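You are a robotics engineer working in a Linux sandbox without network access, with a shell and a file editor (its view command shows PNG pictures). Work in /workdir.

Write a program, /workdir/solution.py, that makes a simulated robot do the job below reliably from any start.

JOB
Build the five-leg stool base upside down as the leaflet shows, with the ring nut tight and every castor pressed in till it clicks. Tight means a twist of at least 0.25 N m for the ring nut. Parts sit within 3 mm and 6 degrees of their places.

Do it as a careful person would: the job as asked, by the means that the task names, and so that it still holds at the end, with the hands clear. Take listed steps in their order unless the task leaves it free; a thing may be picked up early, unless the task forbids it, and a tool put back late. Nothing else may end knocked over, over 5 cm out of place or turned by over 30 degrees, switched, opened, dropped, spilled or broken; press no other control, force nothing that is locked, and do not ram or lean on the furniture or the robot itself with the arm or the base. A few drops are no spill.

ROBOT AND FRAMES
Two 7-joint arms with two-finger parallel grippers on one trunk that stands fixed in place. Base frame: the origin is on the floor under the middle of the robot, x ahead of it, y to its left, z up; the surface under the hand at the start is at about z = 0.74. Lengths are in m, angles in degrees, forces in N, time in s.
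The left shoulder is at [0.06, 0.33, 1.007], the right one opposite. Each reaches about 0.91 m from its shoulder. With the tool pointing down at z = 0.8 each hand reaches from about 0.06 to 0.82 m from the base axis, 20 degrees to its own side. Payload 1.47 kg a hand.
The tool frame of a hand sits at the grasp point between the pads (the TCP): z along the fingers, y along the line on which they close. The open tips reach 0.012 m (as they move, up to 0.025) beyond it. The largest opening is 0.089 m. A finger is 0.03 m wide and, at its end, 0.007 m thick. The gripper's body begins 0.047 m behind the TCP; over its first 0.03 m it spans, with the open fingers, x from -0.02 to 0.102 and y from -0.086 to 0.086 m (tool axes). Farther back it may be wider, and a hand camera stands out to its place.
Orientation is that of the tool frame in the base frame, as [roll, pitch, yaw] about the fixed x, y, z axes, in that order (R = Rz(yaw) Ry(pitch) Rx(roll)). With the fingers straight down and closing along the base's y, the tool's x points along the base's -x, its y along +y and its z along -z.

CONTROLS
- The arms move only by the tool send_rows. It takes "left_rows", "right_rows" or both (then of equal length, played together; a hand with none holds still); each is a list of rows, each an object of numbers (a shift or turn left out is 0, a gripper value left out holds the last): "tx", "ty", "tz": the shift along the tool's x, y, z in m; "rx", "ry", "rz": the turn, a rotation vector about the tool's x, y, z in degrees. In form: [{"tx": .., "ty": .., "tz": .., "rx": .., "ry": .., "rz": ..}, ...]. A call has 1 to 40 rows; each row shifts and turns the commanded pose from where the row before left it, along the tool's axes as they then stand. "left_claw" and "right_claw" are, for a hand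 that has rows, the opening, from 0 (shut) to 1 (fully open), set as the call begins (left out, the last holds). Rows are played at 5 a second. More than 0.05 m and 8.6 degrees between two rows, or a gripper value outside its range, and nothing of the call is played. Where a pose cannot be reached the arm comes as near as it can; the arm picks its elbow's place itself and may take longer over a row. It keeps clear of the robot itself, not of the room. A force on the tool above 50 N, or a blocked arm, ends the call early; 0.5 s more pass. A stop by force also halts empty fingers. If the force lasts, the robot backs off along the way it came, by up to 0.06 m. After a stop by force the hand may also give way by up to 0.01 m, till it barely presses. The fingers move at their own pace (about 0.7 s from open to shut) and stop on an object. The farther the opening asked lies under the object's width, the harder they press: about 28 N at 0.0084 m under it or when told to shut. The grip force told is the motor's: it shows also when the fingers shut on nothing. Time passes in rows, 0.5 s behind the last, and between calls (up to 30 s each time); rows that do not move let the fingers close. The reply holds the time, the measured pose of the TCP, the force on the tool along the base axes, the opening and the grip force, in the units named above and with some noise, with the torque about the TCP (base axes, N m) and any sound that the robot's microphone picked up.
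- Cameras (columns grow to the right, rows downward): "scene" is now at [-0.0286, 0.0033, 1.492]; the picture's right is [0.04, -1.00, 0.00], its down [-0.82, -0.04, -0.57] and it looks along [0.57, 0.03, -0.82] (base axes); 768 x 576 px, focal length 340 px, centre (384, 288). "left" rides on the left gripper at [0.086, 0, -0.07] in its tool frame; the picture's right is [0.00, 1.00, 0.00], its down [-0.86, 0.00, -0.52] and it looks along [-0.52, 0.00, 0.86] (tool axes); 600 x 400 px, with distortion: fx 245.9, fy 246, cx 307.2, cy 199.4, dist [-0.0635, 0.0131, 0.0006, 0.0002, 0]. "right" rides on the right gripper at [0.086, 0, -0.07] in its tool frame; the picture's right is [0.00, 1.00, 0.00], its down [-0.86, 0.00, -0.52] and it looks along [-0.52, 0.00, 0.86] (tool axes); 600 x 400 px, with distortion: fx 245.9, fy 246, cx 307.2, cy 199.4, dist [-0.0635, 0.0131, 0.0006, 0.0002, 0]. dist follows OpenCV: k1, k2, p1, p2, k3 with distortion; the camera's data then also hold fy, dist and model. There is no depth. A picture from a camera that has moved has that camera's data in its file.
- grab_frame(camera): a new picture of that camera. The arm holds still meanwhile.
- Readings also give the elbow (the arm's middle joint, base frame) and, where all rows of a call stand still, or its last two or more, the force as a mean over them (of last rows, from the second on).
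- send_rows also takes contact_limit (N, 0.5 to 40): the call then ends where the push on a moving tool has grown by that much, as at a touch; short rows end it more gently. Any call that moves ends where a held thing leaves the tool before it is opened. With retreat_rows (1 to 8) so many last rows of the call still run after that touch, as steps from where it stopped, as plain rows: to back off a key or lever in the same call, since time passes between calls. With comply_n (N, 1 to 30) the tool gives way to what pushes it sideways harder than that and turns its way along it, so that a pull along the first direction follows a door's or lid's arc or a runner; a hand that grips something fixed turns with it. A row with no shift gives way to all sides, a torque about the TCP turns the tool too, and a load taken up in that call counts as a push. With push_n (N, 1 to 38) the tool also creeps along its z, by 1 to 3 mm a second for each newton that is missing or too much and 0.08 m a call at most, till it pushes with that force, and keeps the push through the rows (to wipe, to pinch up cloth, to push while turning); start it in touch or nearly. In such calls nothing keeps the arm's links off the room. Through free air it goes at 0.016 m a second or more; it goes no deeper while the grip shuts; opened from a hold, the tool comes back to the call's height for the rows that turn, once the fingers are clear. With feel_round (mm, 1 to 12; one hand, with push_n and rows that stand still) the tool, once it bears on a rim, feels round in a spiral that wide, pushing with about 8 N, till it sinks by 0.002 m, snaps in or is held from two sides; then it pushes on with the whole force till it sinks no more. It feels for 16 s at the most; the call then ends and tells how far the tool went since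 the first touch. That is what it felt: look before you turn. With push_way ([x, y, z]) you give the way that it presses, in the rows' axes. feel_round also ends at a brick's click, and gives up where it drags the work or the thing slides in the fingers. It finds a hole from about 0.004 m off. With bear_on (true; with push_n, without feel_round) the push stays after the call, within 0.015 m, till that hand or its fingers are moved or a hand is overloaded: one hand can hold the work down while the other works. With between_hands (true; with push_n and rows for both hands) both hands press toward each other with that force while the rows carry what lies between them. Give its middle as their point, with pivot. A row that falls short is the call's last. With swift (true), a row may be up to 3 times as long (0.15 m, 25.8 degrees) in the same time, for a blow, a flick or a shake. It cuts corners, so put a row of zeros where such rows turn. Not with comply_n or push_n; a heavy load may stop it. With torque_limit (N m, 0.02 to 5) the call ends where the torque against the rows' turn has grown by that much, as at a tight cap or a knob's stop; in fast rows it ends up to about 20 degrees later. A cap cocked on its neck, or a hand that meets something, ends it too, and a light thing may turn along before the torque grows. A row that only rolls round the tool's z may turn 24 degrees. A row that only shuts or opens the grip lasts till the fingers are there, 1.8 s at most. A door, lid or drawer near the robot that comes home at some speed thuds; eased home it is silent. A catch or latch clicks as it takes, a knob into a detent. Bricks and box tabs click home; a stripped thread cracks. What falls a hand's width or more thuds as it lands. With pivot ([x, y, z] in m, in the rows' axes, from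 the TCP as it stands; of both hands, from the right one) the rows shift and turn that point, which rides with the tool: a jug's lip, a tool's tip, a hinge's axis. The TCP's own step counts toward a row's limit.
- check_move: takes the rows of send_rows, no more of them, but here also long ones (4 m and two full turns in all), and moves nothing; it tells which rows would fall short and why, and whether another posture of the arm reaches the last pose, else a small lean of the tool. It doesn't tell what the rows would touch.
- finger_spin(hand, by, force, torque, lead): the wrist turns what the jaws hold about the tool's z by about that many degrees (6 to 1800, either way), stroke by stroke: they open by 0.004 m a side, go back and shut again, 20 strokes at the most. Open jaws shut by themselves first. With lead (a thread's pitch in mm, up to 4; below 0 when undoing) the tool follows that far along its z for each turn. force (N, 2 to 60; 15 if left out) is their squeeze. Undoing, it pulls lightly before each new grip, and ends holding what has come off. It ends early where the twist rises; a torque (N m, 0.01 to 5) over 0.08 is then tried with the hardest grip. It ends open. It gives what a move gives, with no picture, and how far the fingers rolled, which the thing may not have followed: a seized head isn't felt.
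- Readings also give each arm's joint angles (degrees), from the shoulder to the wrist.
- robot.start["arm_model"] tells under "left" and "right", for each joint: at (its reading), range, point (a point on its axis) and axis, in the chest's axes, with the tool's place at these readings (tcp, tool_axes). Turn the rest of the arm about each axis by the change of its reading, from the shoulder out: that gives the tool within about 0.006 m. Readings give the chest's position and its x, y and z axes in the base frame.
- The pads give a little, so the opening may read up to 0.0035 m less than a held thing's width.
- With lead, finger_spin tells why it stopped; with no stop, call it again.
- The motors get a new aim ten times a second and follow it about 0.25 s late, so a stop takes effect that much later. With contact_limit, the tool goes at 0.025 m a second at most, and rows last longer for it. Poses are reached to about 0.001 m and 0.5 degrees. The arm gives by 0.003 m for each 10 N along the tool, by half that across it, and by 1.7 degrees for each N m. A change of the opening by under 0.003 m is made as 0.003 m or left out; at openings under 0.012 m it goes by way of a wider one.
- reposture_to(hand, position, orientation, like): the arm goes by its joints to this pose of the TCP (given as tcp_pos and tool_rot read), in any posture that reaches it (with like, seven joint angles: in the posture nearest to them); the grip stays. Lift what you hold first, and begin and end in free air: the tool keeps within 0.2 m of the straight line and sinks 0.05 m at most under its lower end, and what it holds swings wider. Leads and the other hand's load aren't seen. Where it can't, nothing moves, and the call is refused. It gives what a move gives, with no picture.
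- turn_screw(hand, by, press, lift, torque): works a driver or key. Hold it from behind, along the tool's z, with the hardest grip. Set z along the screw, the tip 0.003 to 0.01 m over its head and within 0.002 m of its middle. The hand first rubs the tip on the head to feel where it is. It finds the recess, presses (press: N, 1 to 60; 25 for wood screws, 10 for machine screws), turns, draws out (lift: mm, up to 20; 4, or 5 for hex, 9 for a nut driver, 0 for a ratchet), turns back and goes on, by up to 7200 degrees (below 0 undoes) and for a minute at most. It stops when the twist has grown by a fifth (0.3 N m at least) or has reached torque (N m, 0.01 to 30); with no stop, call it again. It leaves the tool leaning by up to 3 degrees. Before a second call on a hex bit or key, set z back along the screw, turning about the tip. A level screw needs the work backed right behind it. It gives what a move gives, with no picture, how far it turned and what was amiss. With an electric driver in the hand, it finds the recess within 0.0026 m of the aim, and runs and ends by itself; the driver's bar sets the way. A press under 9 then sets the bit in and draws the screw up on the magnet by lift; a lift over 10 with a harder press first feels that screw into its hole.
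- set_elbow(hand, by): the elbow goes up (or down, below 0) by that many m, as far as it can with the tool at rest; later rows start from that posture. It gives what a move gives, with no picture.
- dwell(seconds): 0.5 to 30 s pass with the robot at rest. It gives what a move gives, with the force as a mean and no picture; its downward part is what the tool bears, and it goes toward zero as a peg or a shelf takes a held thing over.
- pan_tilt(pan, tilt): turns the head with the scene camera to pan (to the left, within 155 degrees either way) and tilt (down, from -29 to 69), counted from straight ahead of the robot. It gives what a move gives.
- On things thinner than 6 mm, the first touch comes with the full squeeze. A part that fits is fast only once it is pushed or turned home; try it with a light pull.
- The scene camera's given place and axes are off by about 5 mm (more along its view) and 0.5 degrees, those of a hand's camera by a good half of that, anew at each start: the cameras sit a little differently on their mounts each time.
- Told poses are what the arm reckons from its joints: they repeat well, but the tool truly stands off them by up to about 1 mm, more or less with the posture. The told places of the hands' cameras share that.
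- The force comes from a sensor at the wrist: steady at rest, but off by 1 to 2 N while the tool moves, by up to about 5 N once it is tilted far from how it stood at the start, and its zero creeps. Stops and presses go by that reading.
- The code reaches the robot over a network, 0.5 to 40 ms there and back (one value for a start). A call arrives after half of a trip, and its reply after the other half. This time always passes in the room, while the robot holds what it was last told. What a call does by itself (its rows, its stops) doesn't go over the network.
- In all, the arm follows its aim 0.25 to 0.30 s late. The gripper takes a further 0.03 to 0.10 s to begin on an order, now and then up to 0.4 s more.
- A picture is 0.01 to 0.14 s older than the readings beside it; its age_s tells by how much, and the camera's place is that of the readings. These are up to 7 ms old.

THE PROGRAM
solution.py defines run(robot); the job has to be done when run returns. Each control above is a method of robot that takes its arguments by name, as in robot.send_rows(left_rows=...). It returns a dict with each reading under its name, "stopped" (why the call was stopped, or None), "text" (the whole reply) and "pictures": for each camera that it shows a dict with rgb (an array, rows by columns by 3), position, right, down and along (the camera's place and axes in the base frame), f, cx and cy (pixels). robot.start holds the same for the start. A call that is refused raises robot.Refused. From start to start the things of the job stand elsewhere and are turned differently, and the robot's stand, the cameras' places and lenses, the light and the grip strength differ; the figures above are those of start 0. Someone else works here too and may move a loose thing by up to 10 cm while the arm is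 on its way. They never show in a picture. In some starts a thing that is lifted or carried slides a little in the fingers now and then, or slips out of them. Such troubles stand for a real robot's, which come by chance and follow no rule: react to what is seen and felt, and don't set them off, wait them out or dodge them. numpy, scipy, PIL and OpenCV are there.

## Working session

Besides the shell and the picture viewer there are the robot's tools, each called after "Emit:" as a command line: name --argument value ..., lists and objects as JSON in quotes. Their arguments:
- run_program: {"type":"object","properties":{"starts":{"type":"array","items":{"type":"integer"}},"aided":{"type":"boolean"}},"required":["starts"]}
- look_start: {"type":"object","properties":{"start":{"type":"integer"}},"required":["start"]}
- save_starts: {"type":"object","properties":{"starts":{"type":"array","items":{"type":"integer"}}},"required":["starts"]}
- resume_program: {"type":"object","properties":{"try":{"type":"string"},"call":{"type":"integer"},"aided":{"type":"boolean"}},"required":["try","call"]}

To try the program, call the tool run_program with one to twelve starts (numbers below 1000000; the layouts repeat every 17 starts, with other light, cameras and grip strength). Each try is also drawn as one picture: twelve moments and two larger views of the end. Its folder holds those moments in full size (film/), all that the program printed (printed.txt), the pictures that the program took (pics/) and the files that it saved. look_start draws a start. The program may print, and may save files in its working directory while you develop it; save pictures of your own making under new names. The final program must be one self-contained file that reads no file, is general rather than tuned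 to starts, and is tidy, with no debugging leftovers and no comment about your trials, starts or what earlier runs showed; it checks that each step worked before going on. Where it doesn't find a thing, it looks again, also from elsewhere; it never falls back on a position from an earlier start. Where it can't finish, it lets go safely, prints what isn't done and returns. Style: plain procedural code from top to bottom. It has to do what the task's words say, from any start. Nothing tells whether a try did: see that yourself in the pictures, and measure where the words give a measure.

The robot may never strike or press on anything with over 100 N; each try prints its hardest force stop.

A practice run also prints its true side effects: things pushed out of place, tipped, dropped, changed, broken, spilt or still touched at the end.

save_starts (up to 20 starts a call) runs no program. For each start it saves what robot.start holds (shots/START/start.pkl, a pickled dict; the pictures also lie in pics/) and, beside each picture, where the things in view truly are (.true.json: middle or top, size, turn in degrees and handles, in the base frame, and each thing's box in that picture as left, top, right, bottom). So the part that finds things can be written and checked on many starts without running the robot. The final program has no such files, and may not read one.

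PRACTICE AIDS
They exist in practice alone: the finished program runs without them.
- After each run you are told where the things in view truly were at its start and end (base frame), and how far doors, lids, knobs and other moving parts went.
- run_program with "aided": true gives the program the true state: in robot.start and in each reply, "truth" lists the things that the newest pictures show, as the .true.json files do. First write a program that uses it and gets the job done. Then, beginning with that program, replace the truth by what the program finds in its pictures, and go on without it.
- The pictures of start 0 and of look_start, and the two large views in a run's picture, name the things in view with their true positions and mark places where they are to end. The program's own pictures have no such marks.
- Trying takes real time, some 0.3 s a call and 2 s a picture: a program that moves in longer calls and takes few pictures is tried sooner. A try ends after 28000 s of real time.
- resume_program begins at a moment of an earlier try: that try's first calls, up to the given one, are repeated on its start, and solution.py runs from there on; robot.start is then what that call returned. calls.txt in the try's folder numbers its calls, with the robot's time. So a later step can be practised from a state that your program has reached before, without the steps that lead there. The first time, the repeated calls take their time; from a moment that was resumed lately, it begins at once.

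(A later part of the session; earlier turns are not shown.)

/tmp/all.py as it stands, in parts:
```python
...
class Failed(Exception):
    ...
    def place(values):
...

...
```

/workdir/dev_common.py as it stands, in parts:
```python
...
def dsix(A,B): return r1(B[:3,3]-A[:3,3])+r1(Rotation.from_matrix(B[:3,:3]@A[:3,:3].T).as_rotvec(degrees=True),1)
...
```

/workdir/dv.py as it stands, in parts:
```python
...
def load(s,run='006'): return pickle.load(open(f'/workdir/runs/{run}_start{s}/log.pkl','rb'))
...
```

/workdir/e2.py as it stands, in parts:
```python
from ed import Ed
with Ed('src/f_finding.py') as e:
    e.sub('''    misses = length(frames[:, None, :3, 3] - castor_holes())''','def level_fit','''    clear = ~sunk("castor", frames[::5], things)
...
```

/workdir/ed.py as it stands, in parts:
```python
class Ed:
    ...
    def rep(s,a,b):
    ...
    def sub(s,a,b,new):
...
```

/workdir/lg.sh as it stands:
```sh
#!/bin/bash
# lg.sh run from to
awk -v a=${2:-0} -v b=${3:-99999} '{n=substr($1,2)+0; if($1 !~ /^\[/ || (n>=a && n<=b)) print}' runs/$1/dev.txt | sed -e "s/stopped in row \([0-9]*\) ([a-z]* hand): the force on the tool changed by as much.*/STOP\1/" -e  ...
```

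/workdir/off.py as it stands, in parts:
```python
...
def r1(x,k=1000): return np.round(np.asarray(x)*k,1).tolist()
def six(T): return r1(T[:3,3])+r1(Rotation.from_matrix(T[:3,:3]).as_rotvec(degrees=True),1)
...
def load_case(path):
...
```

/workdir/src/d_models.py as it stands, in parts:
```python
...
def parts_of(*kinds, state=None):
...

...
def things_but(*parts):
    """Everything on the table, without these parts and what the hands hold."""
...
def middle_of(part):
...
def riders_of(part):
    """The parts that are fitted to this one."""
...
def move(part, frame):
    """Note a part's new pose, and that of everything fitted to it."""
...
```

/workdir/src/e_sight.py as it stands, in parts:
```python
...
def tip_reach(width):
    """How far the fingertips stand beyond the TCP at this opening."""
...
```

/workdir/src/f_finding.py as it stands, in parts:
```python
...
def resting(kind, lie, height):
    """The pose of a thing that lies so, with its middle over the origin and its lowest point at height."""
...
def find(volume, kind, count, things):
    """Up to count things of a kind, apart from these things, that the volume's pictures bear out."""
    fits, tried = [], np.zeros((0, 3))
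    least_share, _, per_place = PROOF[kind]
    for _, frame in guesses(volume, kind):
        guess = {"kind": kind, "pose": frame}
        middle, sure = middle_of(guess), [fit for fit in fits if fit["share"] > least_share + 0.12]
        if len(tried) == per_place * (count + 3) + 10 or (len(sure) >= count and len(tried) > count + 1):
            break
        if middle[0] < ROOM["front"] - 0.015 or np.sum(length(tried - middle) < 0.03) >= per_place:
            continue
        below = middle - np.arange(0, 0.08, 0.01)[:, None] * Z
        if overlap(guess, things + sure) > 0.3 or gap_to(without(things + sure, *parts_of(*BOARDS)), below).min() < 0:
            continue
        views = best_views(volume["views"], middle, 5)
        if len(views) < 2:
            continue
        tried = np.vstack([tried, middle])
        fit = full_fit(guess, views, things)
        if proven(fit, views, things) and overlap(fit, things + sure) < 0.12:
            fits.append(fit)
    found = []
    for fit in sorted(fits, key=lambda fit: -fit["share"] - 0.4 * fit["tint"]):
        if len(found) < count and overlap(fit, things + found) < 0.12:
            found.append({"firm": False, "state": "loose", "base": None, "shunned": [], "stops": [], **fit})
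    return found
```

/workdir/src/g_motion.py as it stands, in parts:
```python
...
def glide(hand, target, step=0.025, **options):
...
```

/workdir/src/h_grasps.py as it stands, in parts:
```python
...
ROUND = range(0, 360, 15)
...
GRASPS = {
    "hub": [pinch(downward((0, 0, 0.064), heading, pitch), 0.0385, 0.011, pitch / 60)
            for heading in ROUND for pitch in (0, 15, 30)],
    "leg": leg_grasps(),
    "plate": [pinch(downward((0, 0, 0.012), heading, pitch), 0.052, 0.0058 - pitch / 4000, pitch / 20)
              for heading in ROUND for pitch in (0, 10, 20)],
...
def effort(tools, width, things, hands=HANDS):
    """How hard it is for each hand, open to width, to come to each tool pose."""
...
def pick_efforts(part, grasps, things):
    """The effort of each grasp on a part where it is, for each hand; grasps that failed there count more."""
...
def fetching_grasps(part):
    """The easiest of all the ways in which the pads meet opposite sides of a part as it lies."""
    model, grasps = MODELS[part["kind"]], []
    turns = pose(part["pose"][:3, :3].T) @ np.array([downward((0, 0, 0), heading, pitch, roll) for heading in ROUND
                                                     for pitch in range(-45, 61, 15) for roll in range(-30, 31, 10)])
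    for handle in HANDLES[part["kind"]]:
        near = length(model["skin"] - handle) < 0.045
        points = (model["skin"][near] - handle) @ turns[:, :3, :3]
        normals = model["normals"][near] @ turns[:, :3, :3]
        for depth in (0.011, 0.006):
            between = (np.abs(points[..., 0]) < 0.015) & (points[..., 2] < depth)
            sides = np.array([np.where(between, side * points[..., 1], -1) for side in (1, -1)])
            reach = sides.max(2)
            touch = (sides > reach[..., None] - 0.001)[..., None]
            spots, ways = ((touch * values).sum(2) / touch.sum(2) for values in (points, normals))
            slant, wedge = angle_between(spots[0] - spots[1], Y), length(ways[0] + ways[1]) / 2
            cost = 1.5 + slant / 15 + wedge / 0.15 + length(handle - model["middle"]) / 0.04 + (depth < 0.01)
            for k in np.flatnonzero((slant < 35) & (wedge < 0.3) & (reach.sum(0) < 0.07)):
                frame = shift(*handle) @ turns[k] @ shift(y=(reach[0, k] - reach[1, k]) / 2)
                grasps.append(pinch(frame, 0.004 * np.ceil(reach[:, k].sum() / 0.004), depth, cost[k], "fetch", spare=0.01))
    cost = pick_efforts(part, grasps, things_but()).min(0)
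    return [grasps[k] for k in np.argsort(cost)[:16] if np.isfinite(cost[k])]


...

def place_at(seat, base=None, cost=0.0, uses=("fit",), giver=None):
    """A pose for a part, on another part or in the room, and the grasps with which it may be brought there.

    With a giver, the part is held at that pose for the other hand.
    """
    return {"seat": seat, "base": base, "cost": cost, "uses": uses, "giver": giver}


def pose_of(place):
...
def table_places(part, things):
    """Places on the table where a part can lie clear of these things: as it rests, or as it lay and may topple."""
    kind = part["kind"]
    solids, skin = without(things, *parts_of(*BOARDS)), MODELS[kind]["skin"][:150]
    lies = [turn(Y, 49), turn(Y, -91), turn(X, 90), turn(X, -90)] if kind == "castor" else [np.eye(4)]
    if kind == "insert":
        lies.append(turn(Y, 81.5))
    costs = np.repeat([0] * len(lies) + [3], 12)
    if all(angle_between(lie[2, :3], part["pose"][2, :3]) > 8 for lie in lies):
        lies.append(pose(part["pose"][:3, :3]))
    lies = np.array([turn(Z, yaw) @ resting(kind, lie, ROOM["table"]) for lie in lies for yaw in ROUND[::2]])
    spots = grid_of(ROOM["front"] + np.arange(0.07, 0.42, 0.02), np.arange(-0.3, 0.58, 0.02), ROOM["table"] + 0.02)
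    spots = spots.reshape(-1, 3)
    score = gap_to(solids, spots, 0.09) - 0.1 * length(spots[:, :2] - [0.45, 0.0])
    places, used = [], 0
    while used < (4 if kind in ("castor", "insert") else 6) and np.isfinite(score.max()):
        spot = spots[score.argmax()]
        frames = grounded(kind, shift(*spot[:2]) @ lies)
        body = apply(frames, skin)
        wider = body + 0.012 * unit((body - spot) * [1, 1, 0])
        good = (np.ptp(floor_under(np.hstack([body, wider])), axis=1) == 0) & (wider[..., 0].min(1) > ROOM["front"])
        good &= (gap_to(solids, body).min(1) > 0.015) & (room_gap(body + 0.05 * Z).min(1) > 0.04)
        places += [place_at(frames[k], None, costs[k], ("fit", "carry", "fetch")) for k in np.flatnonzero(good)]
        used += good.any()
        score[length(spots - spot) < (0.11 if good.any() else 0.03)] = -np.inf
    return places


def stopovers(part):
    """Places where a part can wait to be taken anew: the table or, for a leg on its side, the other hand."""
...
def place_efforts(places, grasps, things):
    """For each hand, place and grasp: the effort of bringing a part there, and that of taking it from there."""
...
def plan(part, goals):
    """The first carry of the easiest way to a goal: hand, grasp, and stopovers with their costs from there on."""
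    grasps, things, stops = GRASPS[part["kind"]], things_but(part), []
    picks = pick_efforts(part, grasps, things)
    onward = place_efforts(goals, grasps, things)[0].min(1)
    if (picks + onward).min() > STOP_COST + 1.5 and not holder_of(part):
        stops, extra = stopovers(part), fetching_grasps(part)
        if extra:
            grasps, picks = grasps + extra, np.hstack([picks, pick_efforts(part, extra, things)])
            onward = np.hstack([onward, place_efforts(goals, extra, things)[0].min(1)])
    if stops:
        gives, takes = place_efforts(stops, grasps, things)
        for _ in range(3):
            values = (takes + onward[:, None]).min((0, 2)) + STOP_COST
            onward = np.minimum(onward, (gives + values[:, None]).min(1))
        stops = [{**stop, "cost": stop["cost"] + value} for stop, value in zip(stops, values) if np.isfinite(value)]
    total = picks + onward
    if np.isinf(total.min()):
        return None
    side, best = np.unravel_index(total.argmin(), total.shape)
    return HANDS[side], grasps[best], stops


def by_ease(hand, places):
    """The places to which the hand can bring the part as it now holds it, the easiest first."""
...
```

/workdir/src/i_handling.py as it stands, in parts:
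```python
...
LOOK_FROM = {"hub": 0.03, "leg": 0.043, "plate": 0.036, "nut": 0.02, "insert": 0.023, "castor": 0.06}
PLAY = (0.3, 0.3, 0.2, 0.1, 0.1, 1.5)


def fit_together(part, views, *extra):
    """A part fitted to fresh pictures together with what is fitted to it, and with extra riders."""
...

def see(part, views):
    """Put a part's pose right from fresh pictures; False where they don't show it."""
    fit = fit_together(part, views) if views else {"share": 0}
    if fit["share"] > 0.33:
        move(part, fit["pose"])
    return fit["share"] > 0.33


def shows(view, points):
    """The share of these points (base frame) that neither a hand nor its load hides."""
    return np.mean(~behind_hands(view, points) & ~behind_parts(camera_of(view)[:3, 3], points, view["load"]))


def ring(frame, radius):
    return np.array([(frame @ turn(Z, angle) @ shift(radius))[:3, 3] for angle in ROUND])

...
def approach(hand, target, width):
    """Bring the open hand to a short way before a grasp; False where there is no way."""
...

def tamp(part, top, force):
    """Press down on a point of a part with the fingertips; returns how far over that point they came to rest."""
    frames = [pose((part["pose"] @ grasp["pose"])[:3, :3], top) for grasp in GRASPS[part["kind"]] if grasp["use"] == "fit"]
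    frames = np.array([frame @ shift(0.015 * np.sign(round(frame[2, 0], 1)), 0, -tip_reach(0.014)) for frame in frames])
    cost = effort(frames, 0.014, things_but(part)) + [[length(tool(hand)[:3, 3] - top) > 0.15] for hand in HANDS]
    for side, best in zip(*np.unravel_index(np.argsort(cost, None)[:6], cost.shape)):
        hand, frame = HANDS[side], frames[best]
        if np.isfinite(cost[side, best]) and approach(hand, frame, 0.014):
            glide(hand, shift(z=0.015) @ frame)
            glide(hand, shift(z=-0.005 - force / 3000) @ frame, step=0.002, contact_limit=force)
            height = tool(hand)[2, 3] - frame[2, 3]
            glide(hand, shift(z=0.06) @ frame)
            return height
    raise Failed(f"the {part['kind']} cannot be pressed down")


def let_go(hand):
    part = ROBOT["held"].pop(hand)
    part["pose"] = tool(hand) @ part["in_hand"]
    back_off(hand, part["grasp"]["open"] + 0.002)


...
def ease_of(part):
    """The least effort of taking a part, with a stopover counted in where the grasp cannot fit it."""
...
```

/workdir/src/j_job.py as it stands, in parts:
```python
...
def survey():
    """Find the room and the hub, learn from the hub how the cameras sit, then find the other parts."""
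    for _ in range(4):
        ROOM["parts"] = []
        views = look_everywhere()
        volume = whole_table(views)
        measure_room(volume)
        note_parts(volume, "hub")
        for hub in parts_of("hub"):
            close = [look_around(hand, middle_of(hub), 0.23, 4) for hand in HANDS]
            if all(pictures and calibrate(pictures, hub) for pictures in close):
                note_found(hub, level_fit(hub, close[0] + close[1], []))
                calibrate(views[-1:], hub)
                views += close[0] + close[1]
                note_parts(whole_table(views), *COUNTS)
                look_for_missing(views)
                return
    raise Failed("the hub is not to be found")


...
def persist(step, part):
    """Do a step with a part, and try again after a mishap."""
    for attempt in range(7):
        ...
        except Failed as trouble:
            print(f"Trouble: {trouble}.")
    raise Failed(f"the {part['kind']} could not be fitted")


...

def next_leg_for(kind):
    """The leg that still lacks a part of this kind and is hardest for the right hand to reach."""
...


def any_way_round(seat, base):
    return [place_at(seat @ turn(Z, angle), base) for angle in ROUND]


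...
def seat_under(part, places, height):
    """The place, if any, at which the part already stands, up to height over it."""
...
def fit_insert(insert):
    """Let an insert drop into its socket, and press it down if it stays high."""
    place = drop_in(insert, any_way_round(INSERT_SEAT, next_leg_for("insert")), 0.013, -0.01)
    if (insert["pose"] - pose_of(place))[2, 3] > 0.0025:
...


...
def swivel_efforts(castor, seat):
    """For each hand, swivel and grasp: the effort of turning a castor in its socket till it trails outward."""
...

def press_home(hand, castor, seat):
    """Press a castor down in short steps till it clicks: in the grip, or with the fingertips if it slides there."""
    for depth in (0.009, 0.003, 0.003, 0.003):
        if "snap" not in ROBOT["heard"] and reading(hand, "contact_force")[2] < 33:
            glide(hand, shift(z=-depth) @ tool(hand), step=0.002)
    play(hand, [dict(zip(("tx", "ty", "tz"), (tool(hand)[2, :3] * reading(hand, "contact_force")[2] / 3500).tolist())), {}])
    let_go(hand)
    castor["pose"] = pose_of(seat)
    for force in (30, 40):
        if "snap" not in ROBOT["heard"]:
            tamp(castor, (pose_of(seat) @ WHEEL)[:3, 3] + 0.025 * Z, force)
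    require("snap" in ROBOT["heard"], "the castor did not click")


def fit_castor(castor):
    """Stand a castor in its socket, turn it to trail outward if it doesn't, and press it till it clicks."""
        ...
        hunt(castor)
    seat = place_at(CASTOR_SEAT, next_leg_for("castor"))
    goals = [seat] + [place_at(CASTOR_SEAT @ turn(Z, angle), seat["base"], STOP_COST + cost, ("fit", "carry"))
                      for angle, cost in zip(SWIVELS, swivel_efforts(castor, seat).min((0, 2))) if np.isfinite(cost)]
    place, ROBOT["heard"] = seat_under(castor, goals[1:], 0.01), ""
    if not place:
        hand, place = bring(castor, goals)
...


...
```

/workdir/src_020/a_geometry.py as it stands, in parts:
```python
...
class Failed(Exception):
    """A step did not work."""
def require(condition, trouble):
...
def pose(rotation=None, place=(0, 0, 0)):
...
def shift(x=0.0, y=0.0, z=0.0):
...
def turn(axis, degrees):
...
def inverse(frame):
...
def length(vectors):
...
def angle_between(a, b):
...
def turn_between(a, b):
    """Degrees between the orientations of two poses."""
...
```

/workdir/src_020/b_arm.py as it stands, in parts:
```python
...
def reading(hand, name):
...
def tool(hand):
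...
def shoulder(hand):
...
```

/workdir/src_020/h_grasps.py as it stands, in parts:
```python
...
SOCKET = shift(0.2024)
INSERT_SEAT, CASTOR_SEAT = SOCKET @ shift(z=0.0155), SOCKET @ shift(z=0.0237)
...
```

View /workdir/v/m.png

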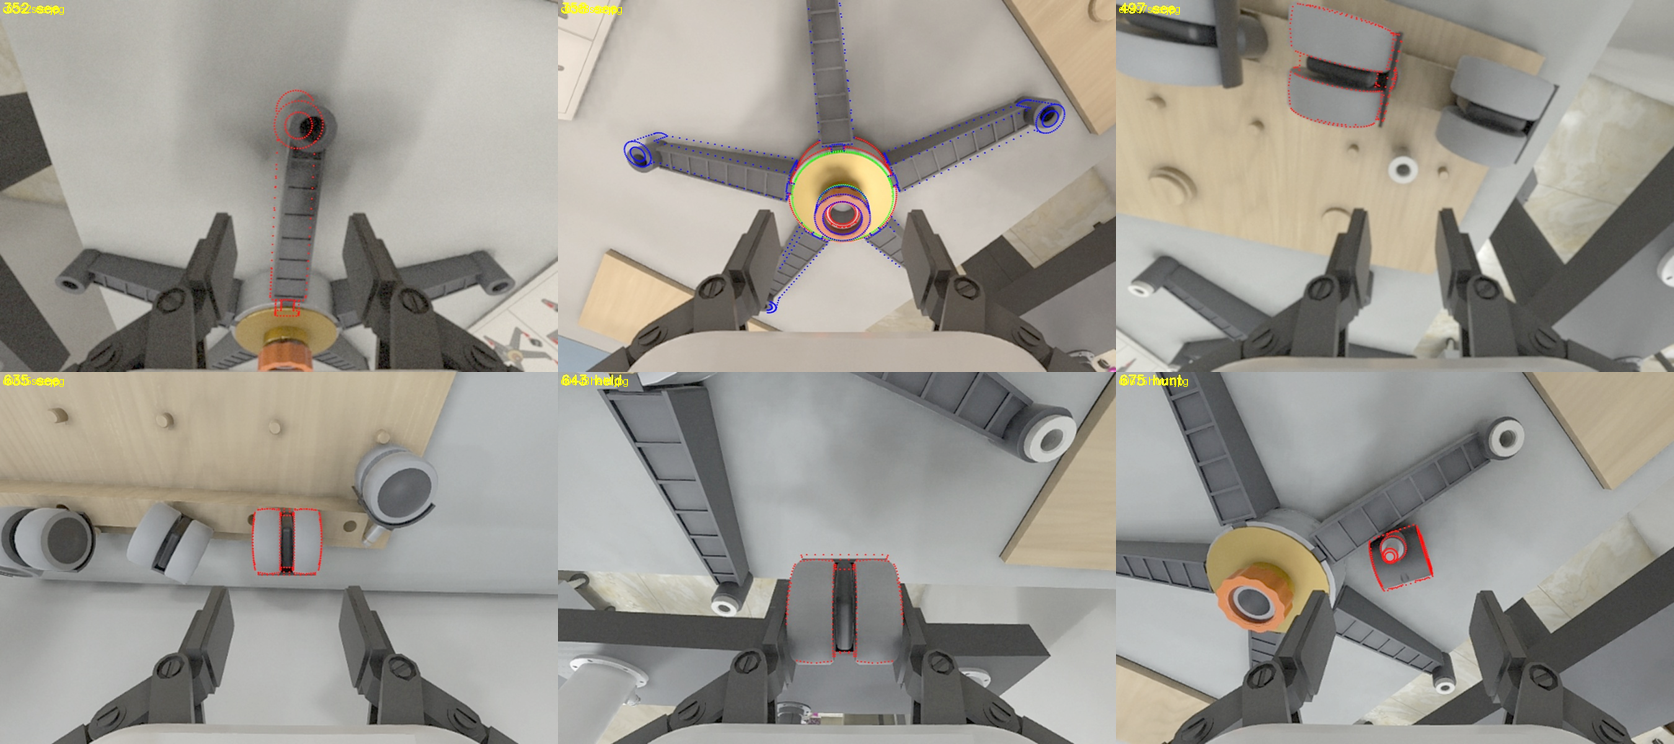

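```bash
cd /workdir && ls runs/021_start59/ck_* | tail -12; ls runs/021_start66/ck_* | tail -8; cat > t20.py <<'EOF'
exec(open('off.py').read())
def load_ck(path):
    n,room,rob,now=pickle.load(open(glob.glob(path)[0],'rb')); ROOM.update(room); ROBOT.update(rob); ROBOT['now']=now
def castor_goals(castor,leg):
    seat = place_at(CASTOR_SEAT, leg)
    return [seat] + [place_at(CASTOR_SEAT @ turn(Z, angle), seat["base"], STOP_COST + cost, ("fit", "carry"))
                      for angle, cost in zip(SWIVELS, swivel_efforts(castor, seat).min((0, 2))) if np.isfinite(cost)]
if __name__=='__main__':
    load_ck('runs/021_start59/ck_0684*')
    print('front',ROOM['front'],'wall',ROOM['wall'],'hub',six(parts_of('hub')[0]['pose']))
    for l in parts_of('leg'): print('socket',r1((l['pose']@SOCKET)[:3,3]))
    for c in parts_of('castor'):
        print(r1(middle_of(c)),r1(c['pose'][2,:3],1),'ease',ease_of(c))
        if c['stops']:
            t=time.time(); ex=fetching_grasps(c); print(len(ex),time.time()-t)
            pe=pick_efforts(c,ex,things_but(c)) if ex else None
            for k,g in enumerate(ex): print('  ',six(g['pose']),g['width'],round(g['cost'],1),pe[:,k])
            st=stopovers(c); print(len(st))
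            gives,takes=place_efforts(st,GRASPS['castor']+ex,things_but(c))
            print('gives extra',np.isfinite(gives[:,:,len(GRASPS['castor']):]).any((0,2)).sum(), 'takes',np.isfinite(takes).any((0,2)).sum())
            for k,s in enumerate(st):
                if np.isfinite(gives[:,k,len(GRASPS['castor']):]).any(): print(r1(s['seat'][:3,3]),r1(s['seat'][2,:3],1),gives[:,k,len(GRASPS['castor']):].min(),takes[:,k,:len(GRASPS['castor'])].min())
EOF
OMP_NUM_THREADS=1 python3 t20.py | head -70
```

```text
runs/021_start59/ck_0469fit_insert.pkl
runs/021_start59/ck_0517fit_insert.pkl
runs/021_start59/ck_0541fit_insert.pkl
runs/021_start59/ck_0569fit_insert.pkl
runs/021_start59/ck_0592fit_insert.pkl
runs/021_start59/ck_0616fit_castor.pkl
runs/021_start59/ck_0684fit_castor.pkl
runs/021_start59/ck_0749fit_castor.pkl
runs/021_start59/ck_0771fit_castor.pkl
runs/021_start59/ck_0796fit_castor.pkl
runs/021_start59/ck_0861fit_castor.pkl
runs/021_start59/ck_0883fit_castor.pkl
runs/021_start66/ck_0467fit_insert.pkl
runs/021_start66/ck_0493fit_insert.pkl
runs/021_start66/ck_0524fit_insert.pkl
runs/021_start66/ck_0586fit_insert.pkl
runs/021_start66/ck_0605fit_insert.pkl
runs/021_start66/ck_0627fit_insert.pkl
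runs/021_start66/ck_0689fit_insert.pkl
runs/021_start66/ck_0708fit_insert.pkl
front 0.3240000000000002 wall -0.6159999999999999 hub [565.4, 11.3, 739.7, 0.0, -0.0, -108.7]
socket [489.2, -213.5, 739.7]
socket [755.7, -130.6, 739.8]
socket [494.8, 238.0, 739.6]
socket [759.1, 148.5, 739.7]
socket [328.0, 14.3, 739.6]
[754.0, -457.0, 776.1] [0.0, 1.0, 0.0] ease 5.322193771232547
[482.5, -85.1, 768.4] [0.2, 0.0, -1.0] ease 6.416268426375208
16 4.90634822845459
   [21.4, 0.0, 47.9, 0.4, -11.2, -0.6] 0.052000000000000005 1.8 [2.39956616 1.82682756]
   [21.4, 0.0, 47.9, -17.4, -0.6, 178.5] 0.052000000000000005 1.8 [1.82682756 1.82682756]
   [24.2, 0.0, 48.9, -40.6, -0.4, 174.7] 0.052000000000000005 1.8 [1.93293991 1.93673605]
   [24.2, 0.0, 48.9, 0.3, -26.2, -0.7] 0.052000000000000005 1.8 [2.30876662 1.9922805 ]
   [26.6, -0.0, 50.5, -63.0, -0.3, 167.9] 0.052000000000000005 1.8 [2.87178567 2.40202369]
   [22.4, 0.1, 43.0, 0.4, -11.2, -0.6] 0.052000000000000005 2.9 [3.48433564 2.89762605]
   [22.4, 0.1, 43.0, -17.4, -0.6, 178.5] 0.052000000000000005 2.9 [2.89762605 2.89762605]
   [18.4, 0.1, 47.7, 0.4, 3.8, -0.6] 0.052000000000000005 2.0 [3.10854974 2.3121639 ]
   [18.4, 0.1, 47.7, 6.0, -0.7, 179.3] 0.052000000000000005 2.0 [2.35607145 2.36772796]
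   [26.4, 0.0, 44.4, -40.6, -0.4, 174.7] 0.052000000000000005 2.9 [3.00599837 3.01461496]
   [26.4, 0.0, 44.4, 0.3, -26.2, -0.7] 0.052000000000000005 2.9 [3.33337108 3.02018291]
   [3.9, -9.6, 27.9, 19.7, -30.5, -163.9] 0.056 3.0 [3.27741603 3.71876656]
   [18.1, 0.1, 42.7, 6.0, -0.7, 179.3] 0.052000000000000005 3.0 [3.22957756 3.24092135]
   [18.1, 0.1, 42.7, 0.4, 3.8, -0.6] 0.052000000000000005 3.0 [4.04096196 3.23533756]
   [29.9, -0.0, 46.7, -63.0, -0.3, 167.9] 0.052000000000000005 2.8 [3.88576628 3.41472479]
   [21.1, 0.1, 49.4, 1.8, -11.0, -15.6] 0.06 3.4 [3.68429557 3.41044953]
240
gives extra 72 takes 240
[414.0, -44.5, 751.4] [1.0, 0.0, -0.0] 7.15506509855126 1.000635196402905
[386.2, -51.9, 751.4] [1.0, 0.0, -0.0] 6.339698798607236 1.0006808431373369
[365.9, -72.2, 751.4] [1.0, 0.0, -0.0] 7.181465510866069 1.0006328229005088
[358.5, -100.0, 751.4] [1.0, 0.0, -0.0] 6.426097502411862 1.000543228224617
[365.9, -127.8, 751.4] [1.0, 0.0, -0.0] 6.4661633524441875 1.000494280205409
[386.2, -148.1, 751.4] [1.0, 0.0, -0.0] 5.767813732711039 1.0005278138373213
[414.0, -155.5, 751.4] [1.0, 0.0, -0.0] 7.192024087563867 1.0005394363925082
[441.8, -148.1, 751.4] [1.0, 0.0, -0.0] 6.109033665139657 1.0006780833652336
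[437.4, -114.2, 819.2] [0.2, 0.0, -1.0] 3.0000000000120983 2.2664962244732325
[441.3, -100.6, 819.2] [0.2, 0.0, -1.0] 3.00000000000546 2.2693594104840655
[438.0, -86.8, 819.2] [0.2, 0.0, -1.0] 3.0000000000042455 2.1603887649881193
[428.2, -76.6, 819.2] [0.2, 0.0, -1.0] 3.000000000018409 2.1073934121983244
[414.6, -72.7, 819.2] [0.2, 0.0, -1.0] 3.0000000000334968 2.3081306470509313
[400.8, -76.0, 819.2] [0.2, 0.0, -1.0] 3.0000000000310583 2.166256125341836
[390.6, -85.8, 819.2] [0.2, 0.0, -1.0] 3.000000000014799 2.297914074822571
[386.7, -99.4, 819.2] [0.2, 0.0, -1.0] 3.000000000004409 2.229308350242419
[390.0, -113.2, 819.2] [0.2, 0.0, -1.0] 3.0000000000008056 2.1212028151851188
[399.8, -123.4, 819.2] [0.2, 0.0, -1.0] 3.0000000000103184 2.1901034766173137
[413.4, -127.3, 819.2] [0.2, 0.0, -1.0] 3.0000000000239853 2.338814193896844
[427.2, -124.0, 819.2] [0.2, 0.0, -1.0] 3.000000000023992 2.1537300333084684
[441.8, 168.1, 751.4] [1.0, 0.0, -0.0] 6.053690781470879 1.0006871274876956
[414.0, 175.5, 751.4] [1.0, 0.0, -0.0] 7.0266788393059745 1.000627314502988
[386.2, 168.1, 751.4] [1.0, 0.0, -0.0] 6.223484663390682 1.000534962377986
[358.5, 120.0, 751.4] [1.0, 0.0, -0.0] 6.285716213536878 1.0005391638023757
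[386.2, 71.9, 751.4] [1.0, 0.0, -0.0] 6.5815888606647714 1.0006894390409333
[437.4, 105.8, 819.2] [0.2, 0.0, -1.0] 3.0000000008823915 2.2008530076134294
[441.3, 119.4, 819.2] [0.2, 0.0, -1.0] 3.0000000009000978 2.290532993839837
[438.0, 133.2, 819.2] [0.2, 0.0, -1.0] 3.000000000798018 2.2871858185434766
[428.2, 143.4, 819.2] [0.2, 0.0, -1.0] 3.000000000791566 2.157047074069991
[414.6, 147.3, 819.2] [0.2, 0.0, -1.0] 3.000000000800419 2.367501802496253
[400.8, 144.0, 819.2] [0.2, 0.0, -1.0] 3.000000000822219 2.2178900933213677
[390.6, 134.2, 819.2] [0.2, 0.0, -1.0] 3.0000000008515526 2.154975646533356
[386.7, 120.6, 819.2] [0.2, 0.0, -1.0] 3.0000000008809833 2.175009450110193
[390.0, 106.8, 819.2] [0.2, 0.0, -1.0] 3.000000000783844 2.4375998740821485
[399.8, 96.6, 819.2] [0.2, 0.0, -1.0] 3.000000000791294 2.1625450847033187
[413.4, 92.7, 819.2] [0.2, 0.0, -1.0] 3.000000000814409 2.2927986123263766
[427.2, 96.0, 819.2] [0.2, 0.0, -1.0] 3.000000000847682 2.1580712614052135
[565.9, -152.2, 751.4] [1.0, 0.0, -0.0] 8.208089865643577 1.0005382772296993
[586.2, -228.1, 751.4] [1.0, 0.0, -0.0] 6.529646725540314 1.0005385035454248
[614.0, -235.5, 751.4] [1.0, 0.0, -0.0] 5.900079195191688 1.0005811485131075
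[641.8, -228.1, 751.4] [1.0, 0.0, -0.0] 5.772926943611376 1.0005862041507187
[637.4, -194.2, 819.2] [0.2, 0.0, -1.0] 3.000000000670763 2.2815897146114583
[641.3, -180.6, 819.2] [0.2, 0.0, -1.0] 3.0000000007992513 2.792387153356535
```

```bash
cd /workdir && cat > t21.py <<'EOF'
exec(open('t20.py').read().split("if __name__")[0])
load_ck('runs/021_start59/ck_0684*')
c=[c for c in parts_of('castor') if c['stops']][0]
print('leaflet',six(ROOM['leaflet']))
for leg in parts_of('leg'):
    goals=castor_goals(c,leg)
    g=place_efforts(goals,GRASPS['castor'],things_but(c))[0]
    print(r1((leg['pose']@SOCKET)[:3,3]),len(goals),'direct',g[:,0].min(1),'via',g[:,1:].min((1,2)) if goals[1:] else None)
leg=next_leg_for('castor'); print(r1((leg['pose']@SOCKET)[:3,3]))
goals=castor_goals(c,leg)
r=plan(c,goals); print(r and (r[0],r[1]['use'],len(r[2])))
for x in parts_of('castor'):
    r=plan(x,goals); print(r1(middle_of(x)),r and (r[0],r[1]['use'],len(r[2])))
EOF
OMP_NUM_THREADS=1 python3 t21.py | head -70; ./lg.sh 021_start59 612 634 150
```

```text
leaflet [866.1, 85.6, 741.1, 3.9, 29.4, -14.0]
[489.2, -213.5, 739.7] 26 direct [1.66220671e+00 5.12184607e-07] via [5.66220722 4.00000102]
[755.7, -130.6, 739.8] 11 direct [       inf 0.16926205] via [5.88669601 4.53705471]
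[494.8, 238.0, 739.6] 26 direct [4.79804044e-07 2.33198524e+00] via [4.00000096 6.33198572]
[759.1, 148.5, 739.7] 12 direct [0.1285095       inf] via [4.49747308 5.87515079]
[328.0, 14.3, 739.6] 26 direct [4.69378193e-07 5.62555091e-07] via [4.00000094 4.00000103]
[759.1, 148.5, 739.7]
None
[754.0, -457.0, 776.1] ('right', 'carry', 144)
[482.5, -85.1, 768.4] None
[386.2, -536.2, 771.9] ('right', 'fetch', 192)
[579.6, -500.7, 804.6] ('right', 'fit', 240)
[471.5, -499.4, 803.7] ('right', 'fit', 240)
612 right {cl: 5 cn: 2} F [.5 0 0] w 22.8 z 808.8 Tz .02 
612 lowered [.3 .1 .2]
616 height insert .8 [.55 .59 .57] .76
616 FIT_CASTOR castor
616 HUNT castor
631 fit castor 4 .56 [-.1 0 1] 
631 found castor .56 [-1.5 1.6 -.9 1.5 1.2 -.3] None
631 grip right castor [672.6 -519.6 751.7] [-.1 0 1] fit cost .5 lean 8 w 48
```

```bash
cd /workdir && ./lg.sh 021_start53 192 250 150; echo; ./lg.sh 021_start54 232 275 150; echo; ./lg.sh 021_start55 700 745 150
```

```text
195 held leg [.65] .65 [.1 -.8 -3.7 .1 -2 .6] w 34.1
195 see hub False [.32] [0 0 0 0 0 0]
198 held leg [.59] .59 [-.9 -.9 -4.5 .2 -4.1 .8] w 34.1
198 see hub True [.33] [-.4 .3 0 0 0 -.1]
201 held leg [.5] .5 [.4 -.9 -3.3 -.2 -2.1 .3] w 34.1
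201 see hub True [.39] [0 .3 0 0 0 0]
202 offset [.4 -.5 43.9]
203 left {cl: 5 cn: 2} F [.1 .2 -1.1] w 34.1 z 823.8 Tz -.01 STOP3
204 left {push_n: 8 feel_round: 4 push_way: [-.04 0 1]} F [.9 -.8 -1.3] w 34.1 z 817.1 Tz -.01 the left tool went since the first touch: [.0027 -.0029
205 left {cl: 7 cn: 2} F [0 .7 -.3] w 34.1 z 809.5 Tz .0 STOP4
206 left {push_n: 8 feel_round: 4 push_way: [-.02 0 1]} F [.6 .5 .2] w 34.1 z 809.3 Tz .11 the left tool went since the first touch: [-.0018 -.0002 -.
207 left {cl: 7 cn: 2} F [.2 .5 -.7] w 34.1 z 808.8 Tz .15 STOP3
208 left {push_n: 8 feel_round: 4 push_way: [-.05 0 1]} F [-3.6 -.1 7.2] w 34.1 z 806.6 Tz .1 the left tool went since the first touch: [-.0039 -.0007
209 left {cl: 7 cn: 2} F [-.7 .7 1.1] w 34.1 z 806.8 Tz .01 STOP3
209 lowered [2 -.2 26]
209 FAILED fit_leg the leg did not go in
209 RECOVER leg
210 left {cl: 15} F [.1 .3 -1.1] w 34.1 z 855.3 Tz -.02 
210 FIND_STOOL
220 see hub True [.69] [-1.2 1.9 0 0 0 -1.9]
222 POSTURE off by 10 left [57.2 -.3 0 142 -.1 36.2 -2.4] [46.9 -.5 10.4 142.3 -.3 36 -2.4]
222 put [247.5 47.4 740] [0 0 1] lean 2 cost .0 
224 held leg [.46] .46 [-.3 1.6 -4.6 -.3 -2.6 -1.7] w 34.1
226 left {cl: 3} F [0 .4 -1] w 34.1 z 800.3 Tz -.01 STOP4
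230 see leg True [.69] [-3.8 -2.8 0 0 0 .7]
230 FIT_LEG leg
230 grip right leg [243.7 44.7 740] [0 0 1] fit cost .0 lean 0 w 34
235 see leg True [.69] [.1 1.1 0 0 0 .1]
237 right {cl: 5} F [-.1 .1 0] w 46.4 z 781.9 Tz -.02 
238 gripped True w 34.1
242 line_up hub [504.5 91.8 740.3] lean 0 cost .0
244 held leg [.61] .61 [-1 -.3 -1 0 -.1 -.2] w 34.1
244 see hub True [.67] [-.6 .2 0 0 0 0]
247 held leg [.63] .63 [-1.1 -.8 -1.2 0 -.2 -.2] w 34.1
247 see hub True [.61] [.1 -.4 0 0 0 -.4]
247 offset [-.4 .3 43]
248 right {cl: 5 cn: 2} F [-.8 -.7 0] w 34.1 z 782.2 Tz .04 STOP13
248 lowered [1 .3 1.2]

232 right {cl: 5 cn: 2} F [-.1 -.3 -3.1] w 52.0 z 813.7 Tz -.02 STOP12
232 lowered [.6 -.3 2]
236 height plate 1.9 [.61 .61 .61] .65
236 START_NUT nut
236 grip right nut [545.8 -195.6 752] [0 0 1] fit cost .0 lean 0 w 55
240 see nut False [.29] [0 0 0 0 0 0]
240 FAILED start_nut the nut is not where it was
240 RECOVER nut
242 FIND_STOOL
252 see hub True [.58] [1.1 -.6 -.1 0 0 -.1]
252 HUNT nut
263 fit nut 3 .67 [0 -.4 .9] 
263 found nut .67 [-.4 -9.1 -2.8 -20.5 -.6 0] None
263 START_NUT nut
263 grip right nut [545.3 -204.7 749.2] [0 -.4 .9] fit cost .0 lean 21 w 55
267 see nut True [.61] [-.7 .1 1.7 .5 .6 -.2]
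269 right {cl: 5} F [.1 0 -.1] w 66.9 z 775.3 Tz -.03 
270 gripped True w 56.8
273 line_up hub [555 50.2 808.3] lean 0 cost .0
275 held nut [.39] .4 [-1 .3 .3 -.6 -.3 0] w 56.8
275 see hub True [.58] [-.9 .1 0 0 0 0]

709 fit castor 4 .54 [-.8 0 .6] 
709 found castor .54 [-.3 1.8 .6 2.5 -3.1 -.9] None
709 grip left castor [615.4 -91.8 744.7] [-.8 0 .6] fit cost .5 lean 23 w 48
714 see castor False [.07] [0 0 0 0 0 0]
714 FAILED fit_castor the castor is not where it was
714 RECOVER castor
716 FIND_STOOL
725 see hub True [.68] [.4 .4 -.1 0 0 .1]
725 HUNT castor
738 fit castor 4 .13 [-.5 .1 .9] 
738 found castor .51 [47.5 -51.7 -.3 -.2 .3 -14.2] False
738 FIT_CASTOR castor
738 grip right castor [662.9 -143.5 744.3] [-.8 0 .6] fit cost .2 lean 38 w 48
743 see castor True [.5] [-.6 -.1 .5 -.2 .3 -.2]
745 right {cl: 5} F [-.3 1.1 .4] w 59.6 z 778.7 Tz -.12 
```

```bash
cd /workdir && ./lg.sh 021_start65 655 705 150; grep -A14 "press " runs/021_start67/dev.txt | cut -c1-150 | head -24
```

```text
664 fit castor 4 .51 [-.8 0 .6] 
664 found castor .51 [-.2 .1 .1 -.1 -3.3 -.3] None
664 grip left castor [776.6 -19.9 744.2] [-.8 0 .6] fit cost .5 lean 22 w 48
669 see castor True [.52] [.2 -1.2 1.2 .1 0 .3]
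671 left {cl: 5} F [-1.1 -.4 -.9] w 59.2 z 780.3 Tz .04 
672 gripped True w 48.0
675 REFUSED reposture_to it found no way there; nothing moved
677 line_up leg [798.3 98.9 762.8] lean 30 cost .0
679 held castor [.54] .54 [-.1 -.3 -.8 .1 .3 0] w 48.0
679 see leg True [.61] [.4 -.4 0 0 0 0]
682 held castor [.55] .55 [-.1 -.8 -.7 .1 .4 -.1] w 48.0
682 see leg True [.61] [.3 -.1 0 0 0 -.1]
685 held castor [.55] .55 [-.1 -.3 -.5 .1 .3 -.1] w 48.0
685 see leg True [.6] [0 0 0 0 0 .1]
685 offset [.4 -.2 59.7]
687 left {cl: 5 cn: 2} F [-1.3 .1 -.8] w 48.0 z 833.3 Tz .02 STOP9
687 lowered [-.1 -.3 2.3]
687 press [-.1 -.3 2.3] turn [0 -.2 -.1]
688 left {} F [-6.1 2.2 8.7] w 48.0 z 833.1 Tz -.01 
689 left {} F [-8 3 11.8] w 48.0 z 833.0 Tz -.02 
690 left {} F [-9.2 2.7 14.5] w 48.0 z 832.7 Tz -.01 
691 left {} F [-8.4 2.7 16] w 48.0 z 832.2 Tz -.01 
692 left {} F [-6.5 1.8 12.7] w 48.0 z 832.4 Tz .0 
698 left {cl: 30} F [-.5 .3 10] w 13.6 z 875.3 Tz .02 
699 tamp castor -.6
703 left {cl: 40} F [-.2 1.2 14.3] w 13.6 z 875.2 Tz -.01 
704 tamp castor -.7
704 FAILED fit_castor the castor did not click
704 RECOVER castor
[518 t832]   press [0.1, -0.2, 2.9] turn [0.0, -0.0, 0.1]
[519 t834]        left {} F [-4.3, 1.4, 11.3] w 47.9 z 833.9 Tz -0.02 
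[520 t835]        left {} F [-5.6, 1.6, 13.7] w 47.9 z 833.8 Tz -0.02 
[521 t836]        left {} F [-7.5, 1.5, 17.5] w 47.9 z 833.7 Tz -0.02 
[522 t837]        left {} F [-10.8, 2.1, 20.9] w 47.9 z 832.9 Tz -0.12 heard: snap
[523 t838]        left {} F [-5.5, 0.8, 12.5] w 47.9 z 832.9 Tz -0.07 
[525 t842] FIT_CASTOR castor real 1701 cpu 149
[525 t842] HUNT castor real 1701 cpu 149
[538 t861]     fit castor 4 0.58 [-0.2, 0.0, 1.0] 
[538 t861]     found castor 0.58 [-2.4, -2.7, 3.5, -3.5, 2.6, 0.4] None
[538 t861]   grip right castor [514.4, -407.1, 754.3] [-0.2, 0.0, 1.0] fit cost 0.0 lean 11 w 48
[542 t882]     see castor True [0.53] [-0.0, -0.1, -0.3, -0.0, -0.0, -0.1]
[544 t886]        right {'contact_limit': 5} F [0.4, -0.3, -0.2] w 59.0 z 820.2 Tz -0.01 
[545 t887]     gripped True w 47.9
[548 t890]     REFUSED reposture_to it found no way there; nothing moved
--
[588 t949]   press [0.5, -0.2, 3.1] turn [-0.2, 0.0, -0.1]
[589 t950]        left {} F [-4.5, 1.0, 15.7] w 47.9 z 833.2 Tz -0.02 
[590 t952]        left {} F [-4.5, 1.7, 19.9] w 47.9 z 832.0 Tz -0.05 heard: snap
[591 t953]        left {} F [-0.2, 0.0, 8.8] w 47.9 z 832.1 Tz 0.02 
[593 t956] FIT_CASTOR castor real 1931 cpu 174
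[593 t956]   grip right castor [434.0, -380.8, 755.3] [-0.0, -0.0, 1.0] fit cost 0.5 lean 0 w 48
[598 t964]     see castor True [0.66] [0.7, 0.1, -0.0, -0.0, -0.0, 0.0]
[600 t968]        right {'contact_limit': 5} F [0.4, -0.6, -0.4] w 59.0 z 824.8 Tz 0.01 
```

```bash
cd /workdir && cat ed.py && cp -r src src_021 && cat > e1.py <<'EOF'
from ed import Ed
with Ed('src/i_handling.py') as e:
    e.sub('def see(part, views):','def shows(view, points):','''def see(part, views):
    """Put a part's pose right from fresh pictures; False where they don't show it at or near its place."""
    before, best = part["pose"], {"share": 0}
    for start in NEARBY if views else []:
        move(part, before @ start)
        fit = fit_together(part, views)
        if fit["share"] > best["share"] + 0.04:
            best = fit
        if best["share"] > 0.45:
            break
    move(part, best["pose"] if best["share"] > 0.33 else before)
    return best["share"] > 0.33


''')
    e.rep('''PLAY = (0.3, 0.3, 0.2, 0.1, 0.1, 1.5)
''','''PLAY = (0.3, 0.3, 0.2, 0.1, 0.1, 1.5)
NEARBY = [np.eye(4), turn(Z, 2.3), turn(Z, -2.3), shift(0.004), shift(-0.004), shift(0, 0.004), shift(0, -0.004)]
''')
    e.sub('def tamp(part, top, force):','def let_go(hand):','''def bear_down(hand, force):
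    """Push down in short steps, giving way sideways, till it clicks, slides or the force is there; then ease off."""
    start, zero, sent = tool(hand)[:3, 3], reading(hand, "contact_force"), np.zeros(3)
    ROBOT["heard"] = ""
    for _ in range(18):
        push = reading(hand, "contact_force") - zero
        if "snap" in ROBOT["heard"] or push[2] > force or start[2] - tool(hand)[2, 3] > 0.014:
            break
        step = np.append(push[:2] / 6000, -np.clip((force - push[2]) / 3500, 0.0025, 0.008))
        glide(hand, shift(*step) @ tool(hand), step=0.002)
        sent += step
    glide(hand, shift(*(tool(hand)[:3, 3] - start - sent)) @ tool(hand), step=0.005)


def tamp(part, top, force):
    """Press down on a point of a part with the fingertips; returns how far over that point they came to rest."""
    frames = [pose((part["pose"] @ grasp["pose"])[:3, :3], top) for grasp in GRASPS[part["kind"]] if grasp["use"] == "fit"]
    frames = np.array([frame @ shift(0.015 * np.sign(round(frame[2, 0], 1)), 0, -tip_reach(0.014)) for frame in frames])
    cost = effort(frames, 0.014, things_but(part)) + [[length(tool(hand)[:3, 3] - top) > 0.15] for hand in HANDS]
    for side, best in zip(*np.unravel_index(np.argsort(cost, None)[:6], cost.shape)):
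        hand, frame = HANDS[side], frames[best]
        if np.isfinite(cost[side, best]) and approach(hand, frame, 0.014):
            glide(hand, shift(z=0.015) @ frame)
            glide(hand, shift(z=-0.005) @ frame, step=0.002, contact_limit=4)
            bear_down(hand, force)
            height = tool(hand)[2, 3] - frame[2, 3]
            glide(hand, shift(z=0.06) @ frame)
            return height
    raise Failed(f"the {part['kind']} cannot be pressed down")


''')
with Ed('src/j_job.py') as e:
    e.sub('def press_home(hand, castor, seat):','def fit_castor(castor):','''def press_home(hand, castor, seat):
    """Press a castor down till it clicks: in the grip, or with the fingertips if it slides there."""
    bear_down(hand, 27)
    let_go(hand)
    castor["pose"] = pose_of(seat)
    if "snap" not in ROBOT["heard"]:
        tamp(castor, (pose_of(seat) @ WHEEL)[:3, 3] + 0.025 * Z, 36)
    require("snap" in ROBOT["heard"], "the castor did not click")


''')
    e.sub('def next_leg_for(kind):','def any_way_round','''def leg_for(part):
    """The leg for an insert or castor: where it stands already, else the farthest, or after a mishap the nearest."""
    def rank(leg):
        socket = (leg["pose"] @ SOCKET)[:3, 3]
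        reach = length(socket - shoulder("right"))
        return length((part["pose"][:3, 3] - socket)[:2]) > 0.012, reach if part["mishaps"] else -reach

    return min((leg for leg in parts_of("leg") if all(rider["kind"] != part["kind"] for rider in riders_of(leg))), key=rank)


''')
    e.rep('next_leg_for("insert")','leg_for(insert)')
    e.rep('next_leg_for("castor")','leg_for(castor)')
    e.rep('''            print(f"Trouble: {trouble}.")
''','''            print(f"Trouble: {trouble}.")
            part["mishaps"] += 1
''')
    e.rep('''    place, ROBOT["heard"] = seat_under(castor, goals[1:], 0.01), ""
''','''    place = seat_under(castor, goals[1:], 0.01)
''')
with Ed('src/f_finding.py') as e:
    e.rep('"shunned": [], "stops": [], **fit}','"shunned": [], "stops": [], "mishaps": 0, **fit}')
with Ed('src/h_grasps.py') as e:
    e.rep('''    cost = pick_efforts(part, grasps, things_but()).min(0)
    return [grasps[k] for k in np.argsort(cost)[:16] if np.isfinite(cost[k])]
''','''    cost, by_lean = pick_efforts(part, grasps, things_but()).min(0), [[], [], [], []]
    for k in np.argsort(cost)[:np.isfinite(cost).sum()]:
        chosen = by_lean[int(angle_between((part["pose"] @ grasps[k]["pose"])[:3, 2], -Z) / 20)]
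        if len(chosen) < 8 and all(turn_between(grasp["pose"], grasps[k]["pose"]) > 20 for grasp in chosen):
            chosen.append(grasps[k])
    return sum(by_lean, [])
''')
    e.rep('''"""The easiest of all the ways in which the pads meet opposite sides of a part as it lies."""''','''"""The easiest ways, upright and slanted, in which the pads meet opposite sides of a part as it lies."""''')
    e.rep('''    lies = [turn(Y, 49), turn(Y, -91), turn(X, 90), turn(X, -90)] if kind == "castor" else [np.eye(4)]
    if kind == "insert":
        lies.append(turn(Y, 81.5))
    costs = np.repeat([0] * len(lies) + [3], 12)
    if all(angle_between(lie[2, :3], part["pose"][2, :3]) > 8 for lie in lies):
        lies.append(pose(part["pose"][:3, :3]))
    lies = np.array([turn(Z, yaw) @ resting(kind, lie, ROOM["table"]) for lie in lies for yaw in ROUND[::2]])
''','''    lies = LAYINGS.get(kind, [(np.eye(4), 0)])
    if all(angle_between(lie[2, :3], part["pose"][2, :3]) > 8 for lie, _ in lies):
        lies = lies + [(pose(part["pose"][:3, :3]), 9 if kind == "castor" and part["pose"][2, 2] > 0.9 else 3)]
    costs = np.repeat([cost for _, cost in lies], 12)
    lies = np.array([turn(Z, yaw) @ resting(kind, lie, ROOM["table"]) for lie, _ in lies for yaw in ROUND[::2]])
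''')
    e.rep('''def place_at(seat''','''# How parts may be laid down besides upright, each way with a cost if the part topples from it.
LAYINGS = {"castor": [(turn(Y, 49), 0), (turn(Y, -91), 0), (turn(X, 90), 0), (turn(X, -90), 0), (turn(Y, 30), 2.5)],
           "insert": [(np.eye(4), 0), (turn(Y, 81.5), 0), (turn(Y, 120), 2)],
           "nut": [(np.eye(4), 0), (turn(Y, 35), 3)]}


def place_at(seat''')
    e.rep("for _ in range(3):\n            values","for _ in range(4):\n            values")
EOF
python3 e1.py && cat > t21.py <<'EOF'
exec(open('t20.py').read().split("if __name__")[0])
def show(x,goals):
    t=time.time(); r=plan(x,goals)
    if not r: print(r1(middle_of(x)),r1(x['pose'][2,:3],1),None); return
    hand,g,stops=r
    x.update(grasp=g,in_hand=inverse(g['pose'])); ROBOT['held'][hand]=x
    pl=by_ease(hand,goals+stops); del ROBOT['held'][hand]
    print(r1(middle_of(x)),r1(x['pose'][2,:3],1),hand,g['use'],'lean %.0f'%angle_between((x['pose']@g['pose'])[:3,2],-Z),'->',pl and (r1(pose_of(pl[0])[:3,3]),r1(pose_of(pl[0])[2,:3],1),round(pl[0]['cost'],1)),'%.0fs'%(time.time()-t))
for ck in ('0616','0684'):
    load_ck('runs/021_start59/ck_%s*'%ck)
    for x in parts_of('castor'):
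        for m in (0,1) if x['stops'] else (0,):
            x['mishaps']=m
            if ck=='0616' or x['stops']: show(x,castor_goals(x,leg_for(x)))
load_ck('runs/021_start66/ck_0524*')
for x in parts_of('insert',state='loose'):
    x['mishaps']=1; show(x,any_way_round(INSERT_SEAT,leg_for(x)))
part,views=load_case('runs/021_start63/c0352see.pkl'); T=part['pose']; print(see(part,views),dsix(T,part['pose']),fit_together(part,views)['share'])
EOF
OMP_NUM_THREADS=1 python3 t21.py
```

```text
class Ed:
    def __init__(s,p): s.p='/workdir/'+p; s.s=open(s.p).read()
    def rep(s,a,b):
        assert s.s.count(a)==1,(s.s.count(a),a); s.s=s.s.replace(a,b); return s
    def sub(s,a,b,new):
        i=s.s.index(a); j=s.s.index(b,i+1) if b else len(s.s); s.s=s.s[:i]+new+s.s[j:]; return s
    def __enter__(s): return s
    def __exit__(s,t,*a):
        if t is None: open(s.p,'w').write(s.s)
[754.0, -457.0, 776.1] [0.0, 1.0, 0.0] right carry lean 1 -> ([456.3, -139.3, 764.0], [0.0, 1.0, 0.0], np.float64(11.7)) 15s
[671.6, -495.3, 804.2] [-0.2, -0.0, 1.0] right fit lean 10 -> ([440.4, 165.7, 744.1], [-0.8, 0.0, 0.7], np.float64(5.0)) 21s
[386.2, -536.2, 771.9] [0.3, 0.9, -0.3] right fetch lean 10 -> ([456.3, -139.3, 764.0], [0.0, 1.0, 0.0], np.float64(11.7)) 15s
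[579.6, -500.7, 804.6] [-0.2, -0.0, 1.0] right fit lean 13 -> ([440.4, 165.7, 744.1], [-0.8, 0.0, 0.7], np.float64(5.0)) 21s
[471.5, -499.4, 803.7] [-0.2, -0.0, 1.0] right fit lean 10 -> ([440.4, 165.7, 744.1], [-0.8, 0.0, 0.7], np.float64(5.0)) 22s
[482.5, -85.1, 768.4] [0.2, 0.0, -1.0] left fetch lean 45 -> ([456.3, -60.7, 764.0], [0.0, -1.0, 0.0], np.float64(13.0)) 17s
[482.5, -85.1, 768.4] [0.2, 0.0, -1.0] right fetch lean 30 -> ([586.2, -131.9, 751.4], [1.0, 0.0, -0.0], np.float64(10.5)) 18s
[816.1, -216.8, 769.7] [0.1, 0.0, 1.0] right fit lean 18 -> ([508.6, -175.8, 755.3], [0.0, -0.0, 1.0], 0.0) 1s
[517.0, -271.9, 762.7] [-0.0, 0.0, -1.0] right fetch lean 30 -> ([457.7, -275.1, 775.9], [-0.9, 0.0, -0.5], np.float64(34.7)) 10s
True [0.0, -2.0, 0.0, 0.0, 0.0, -2.7] 0.5726767695409617
```

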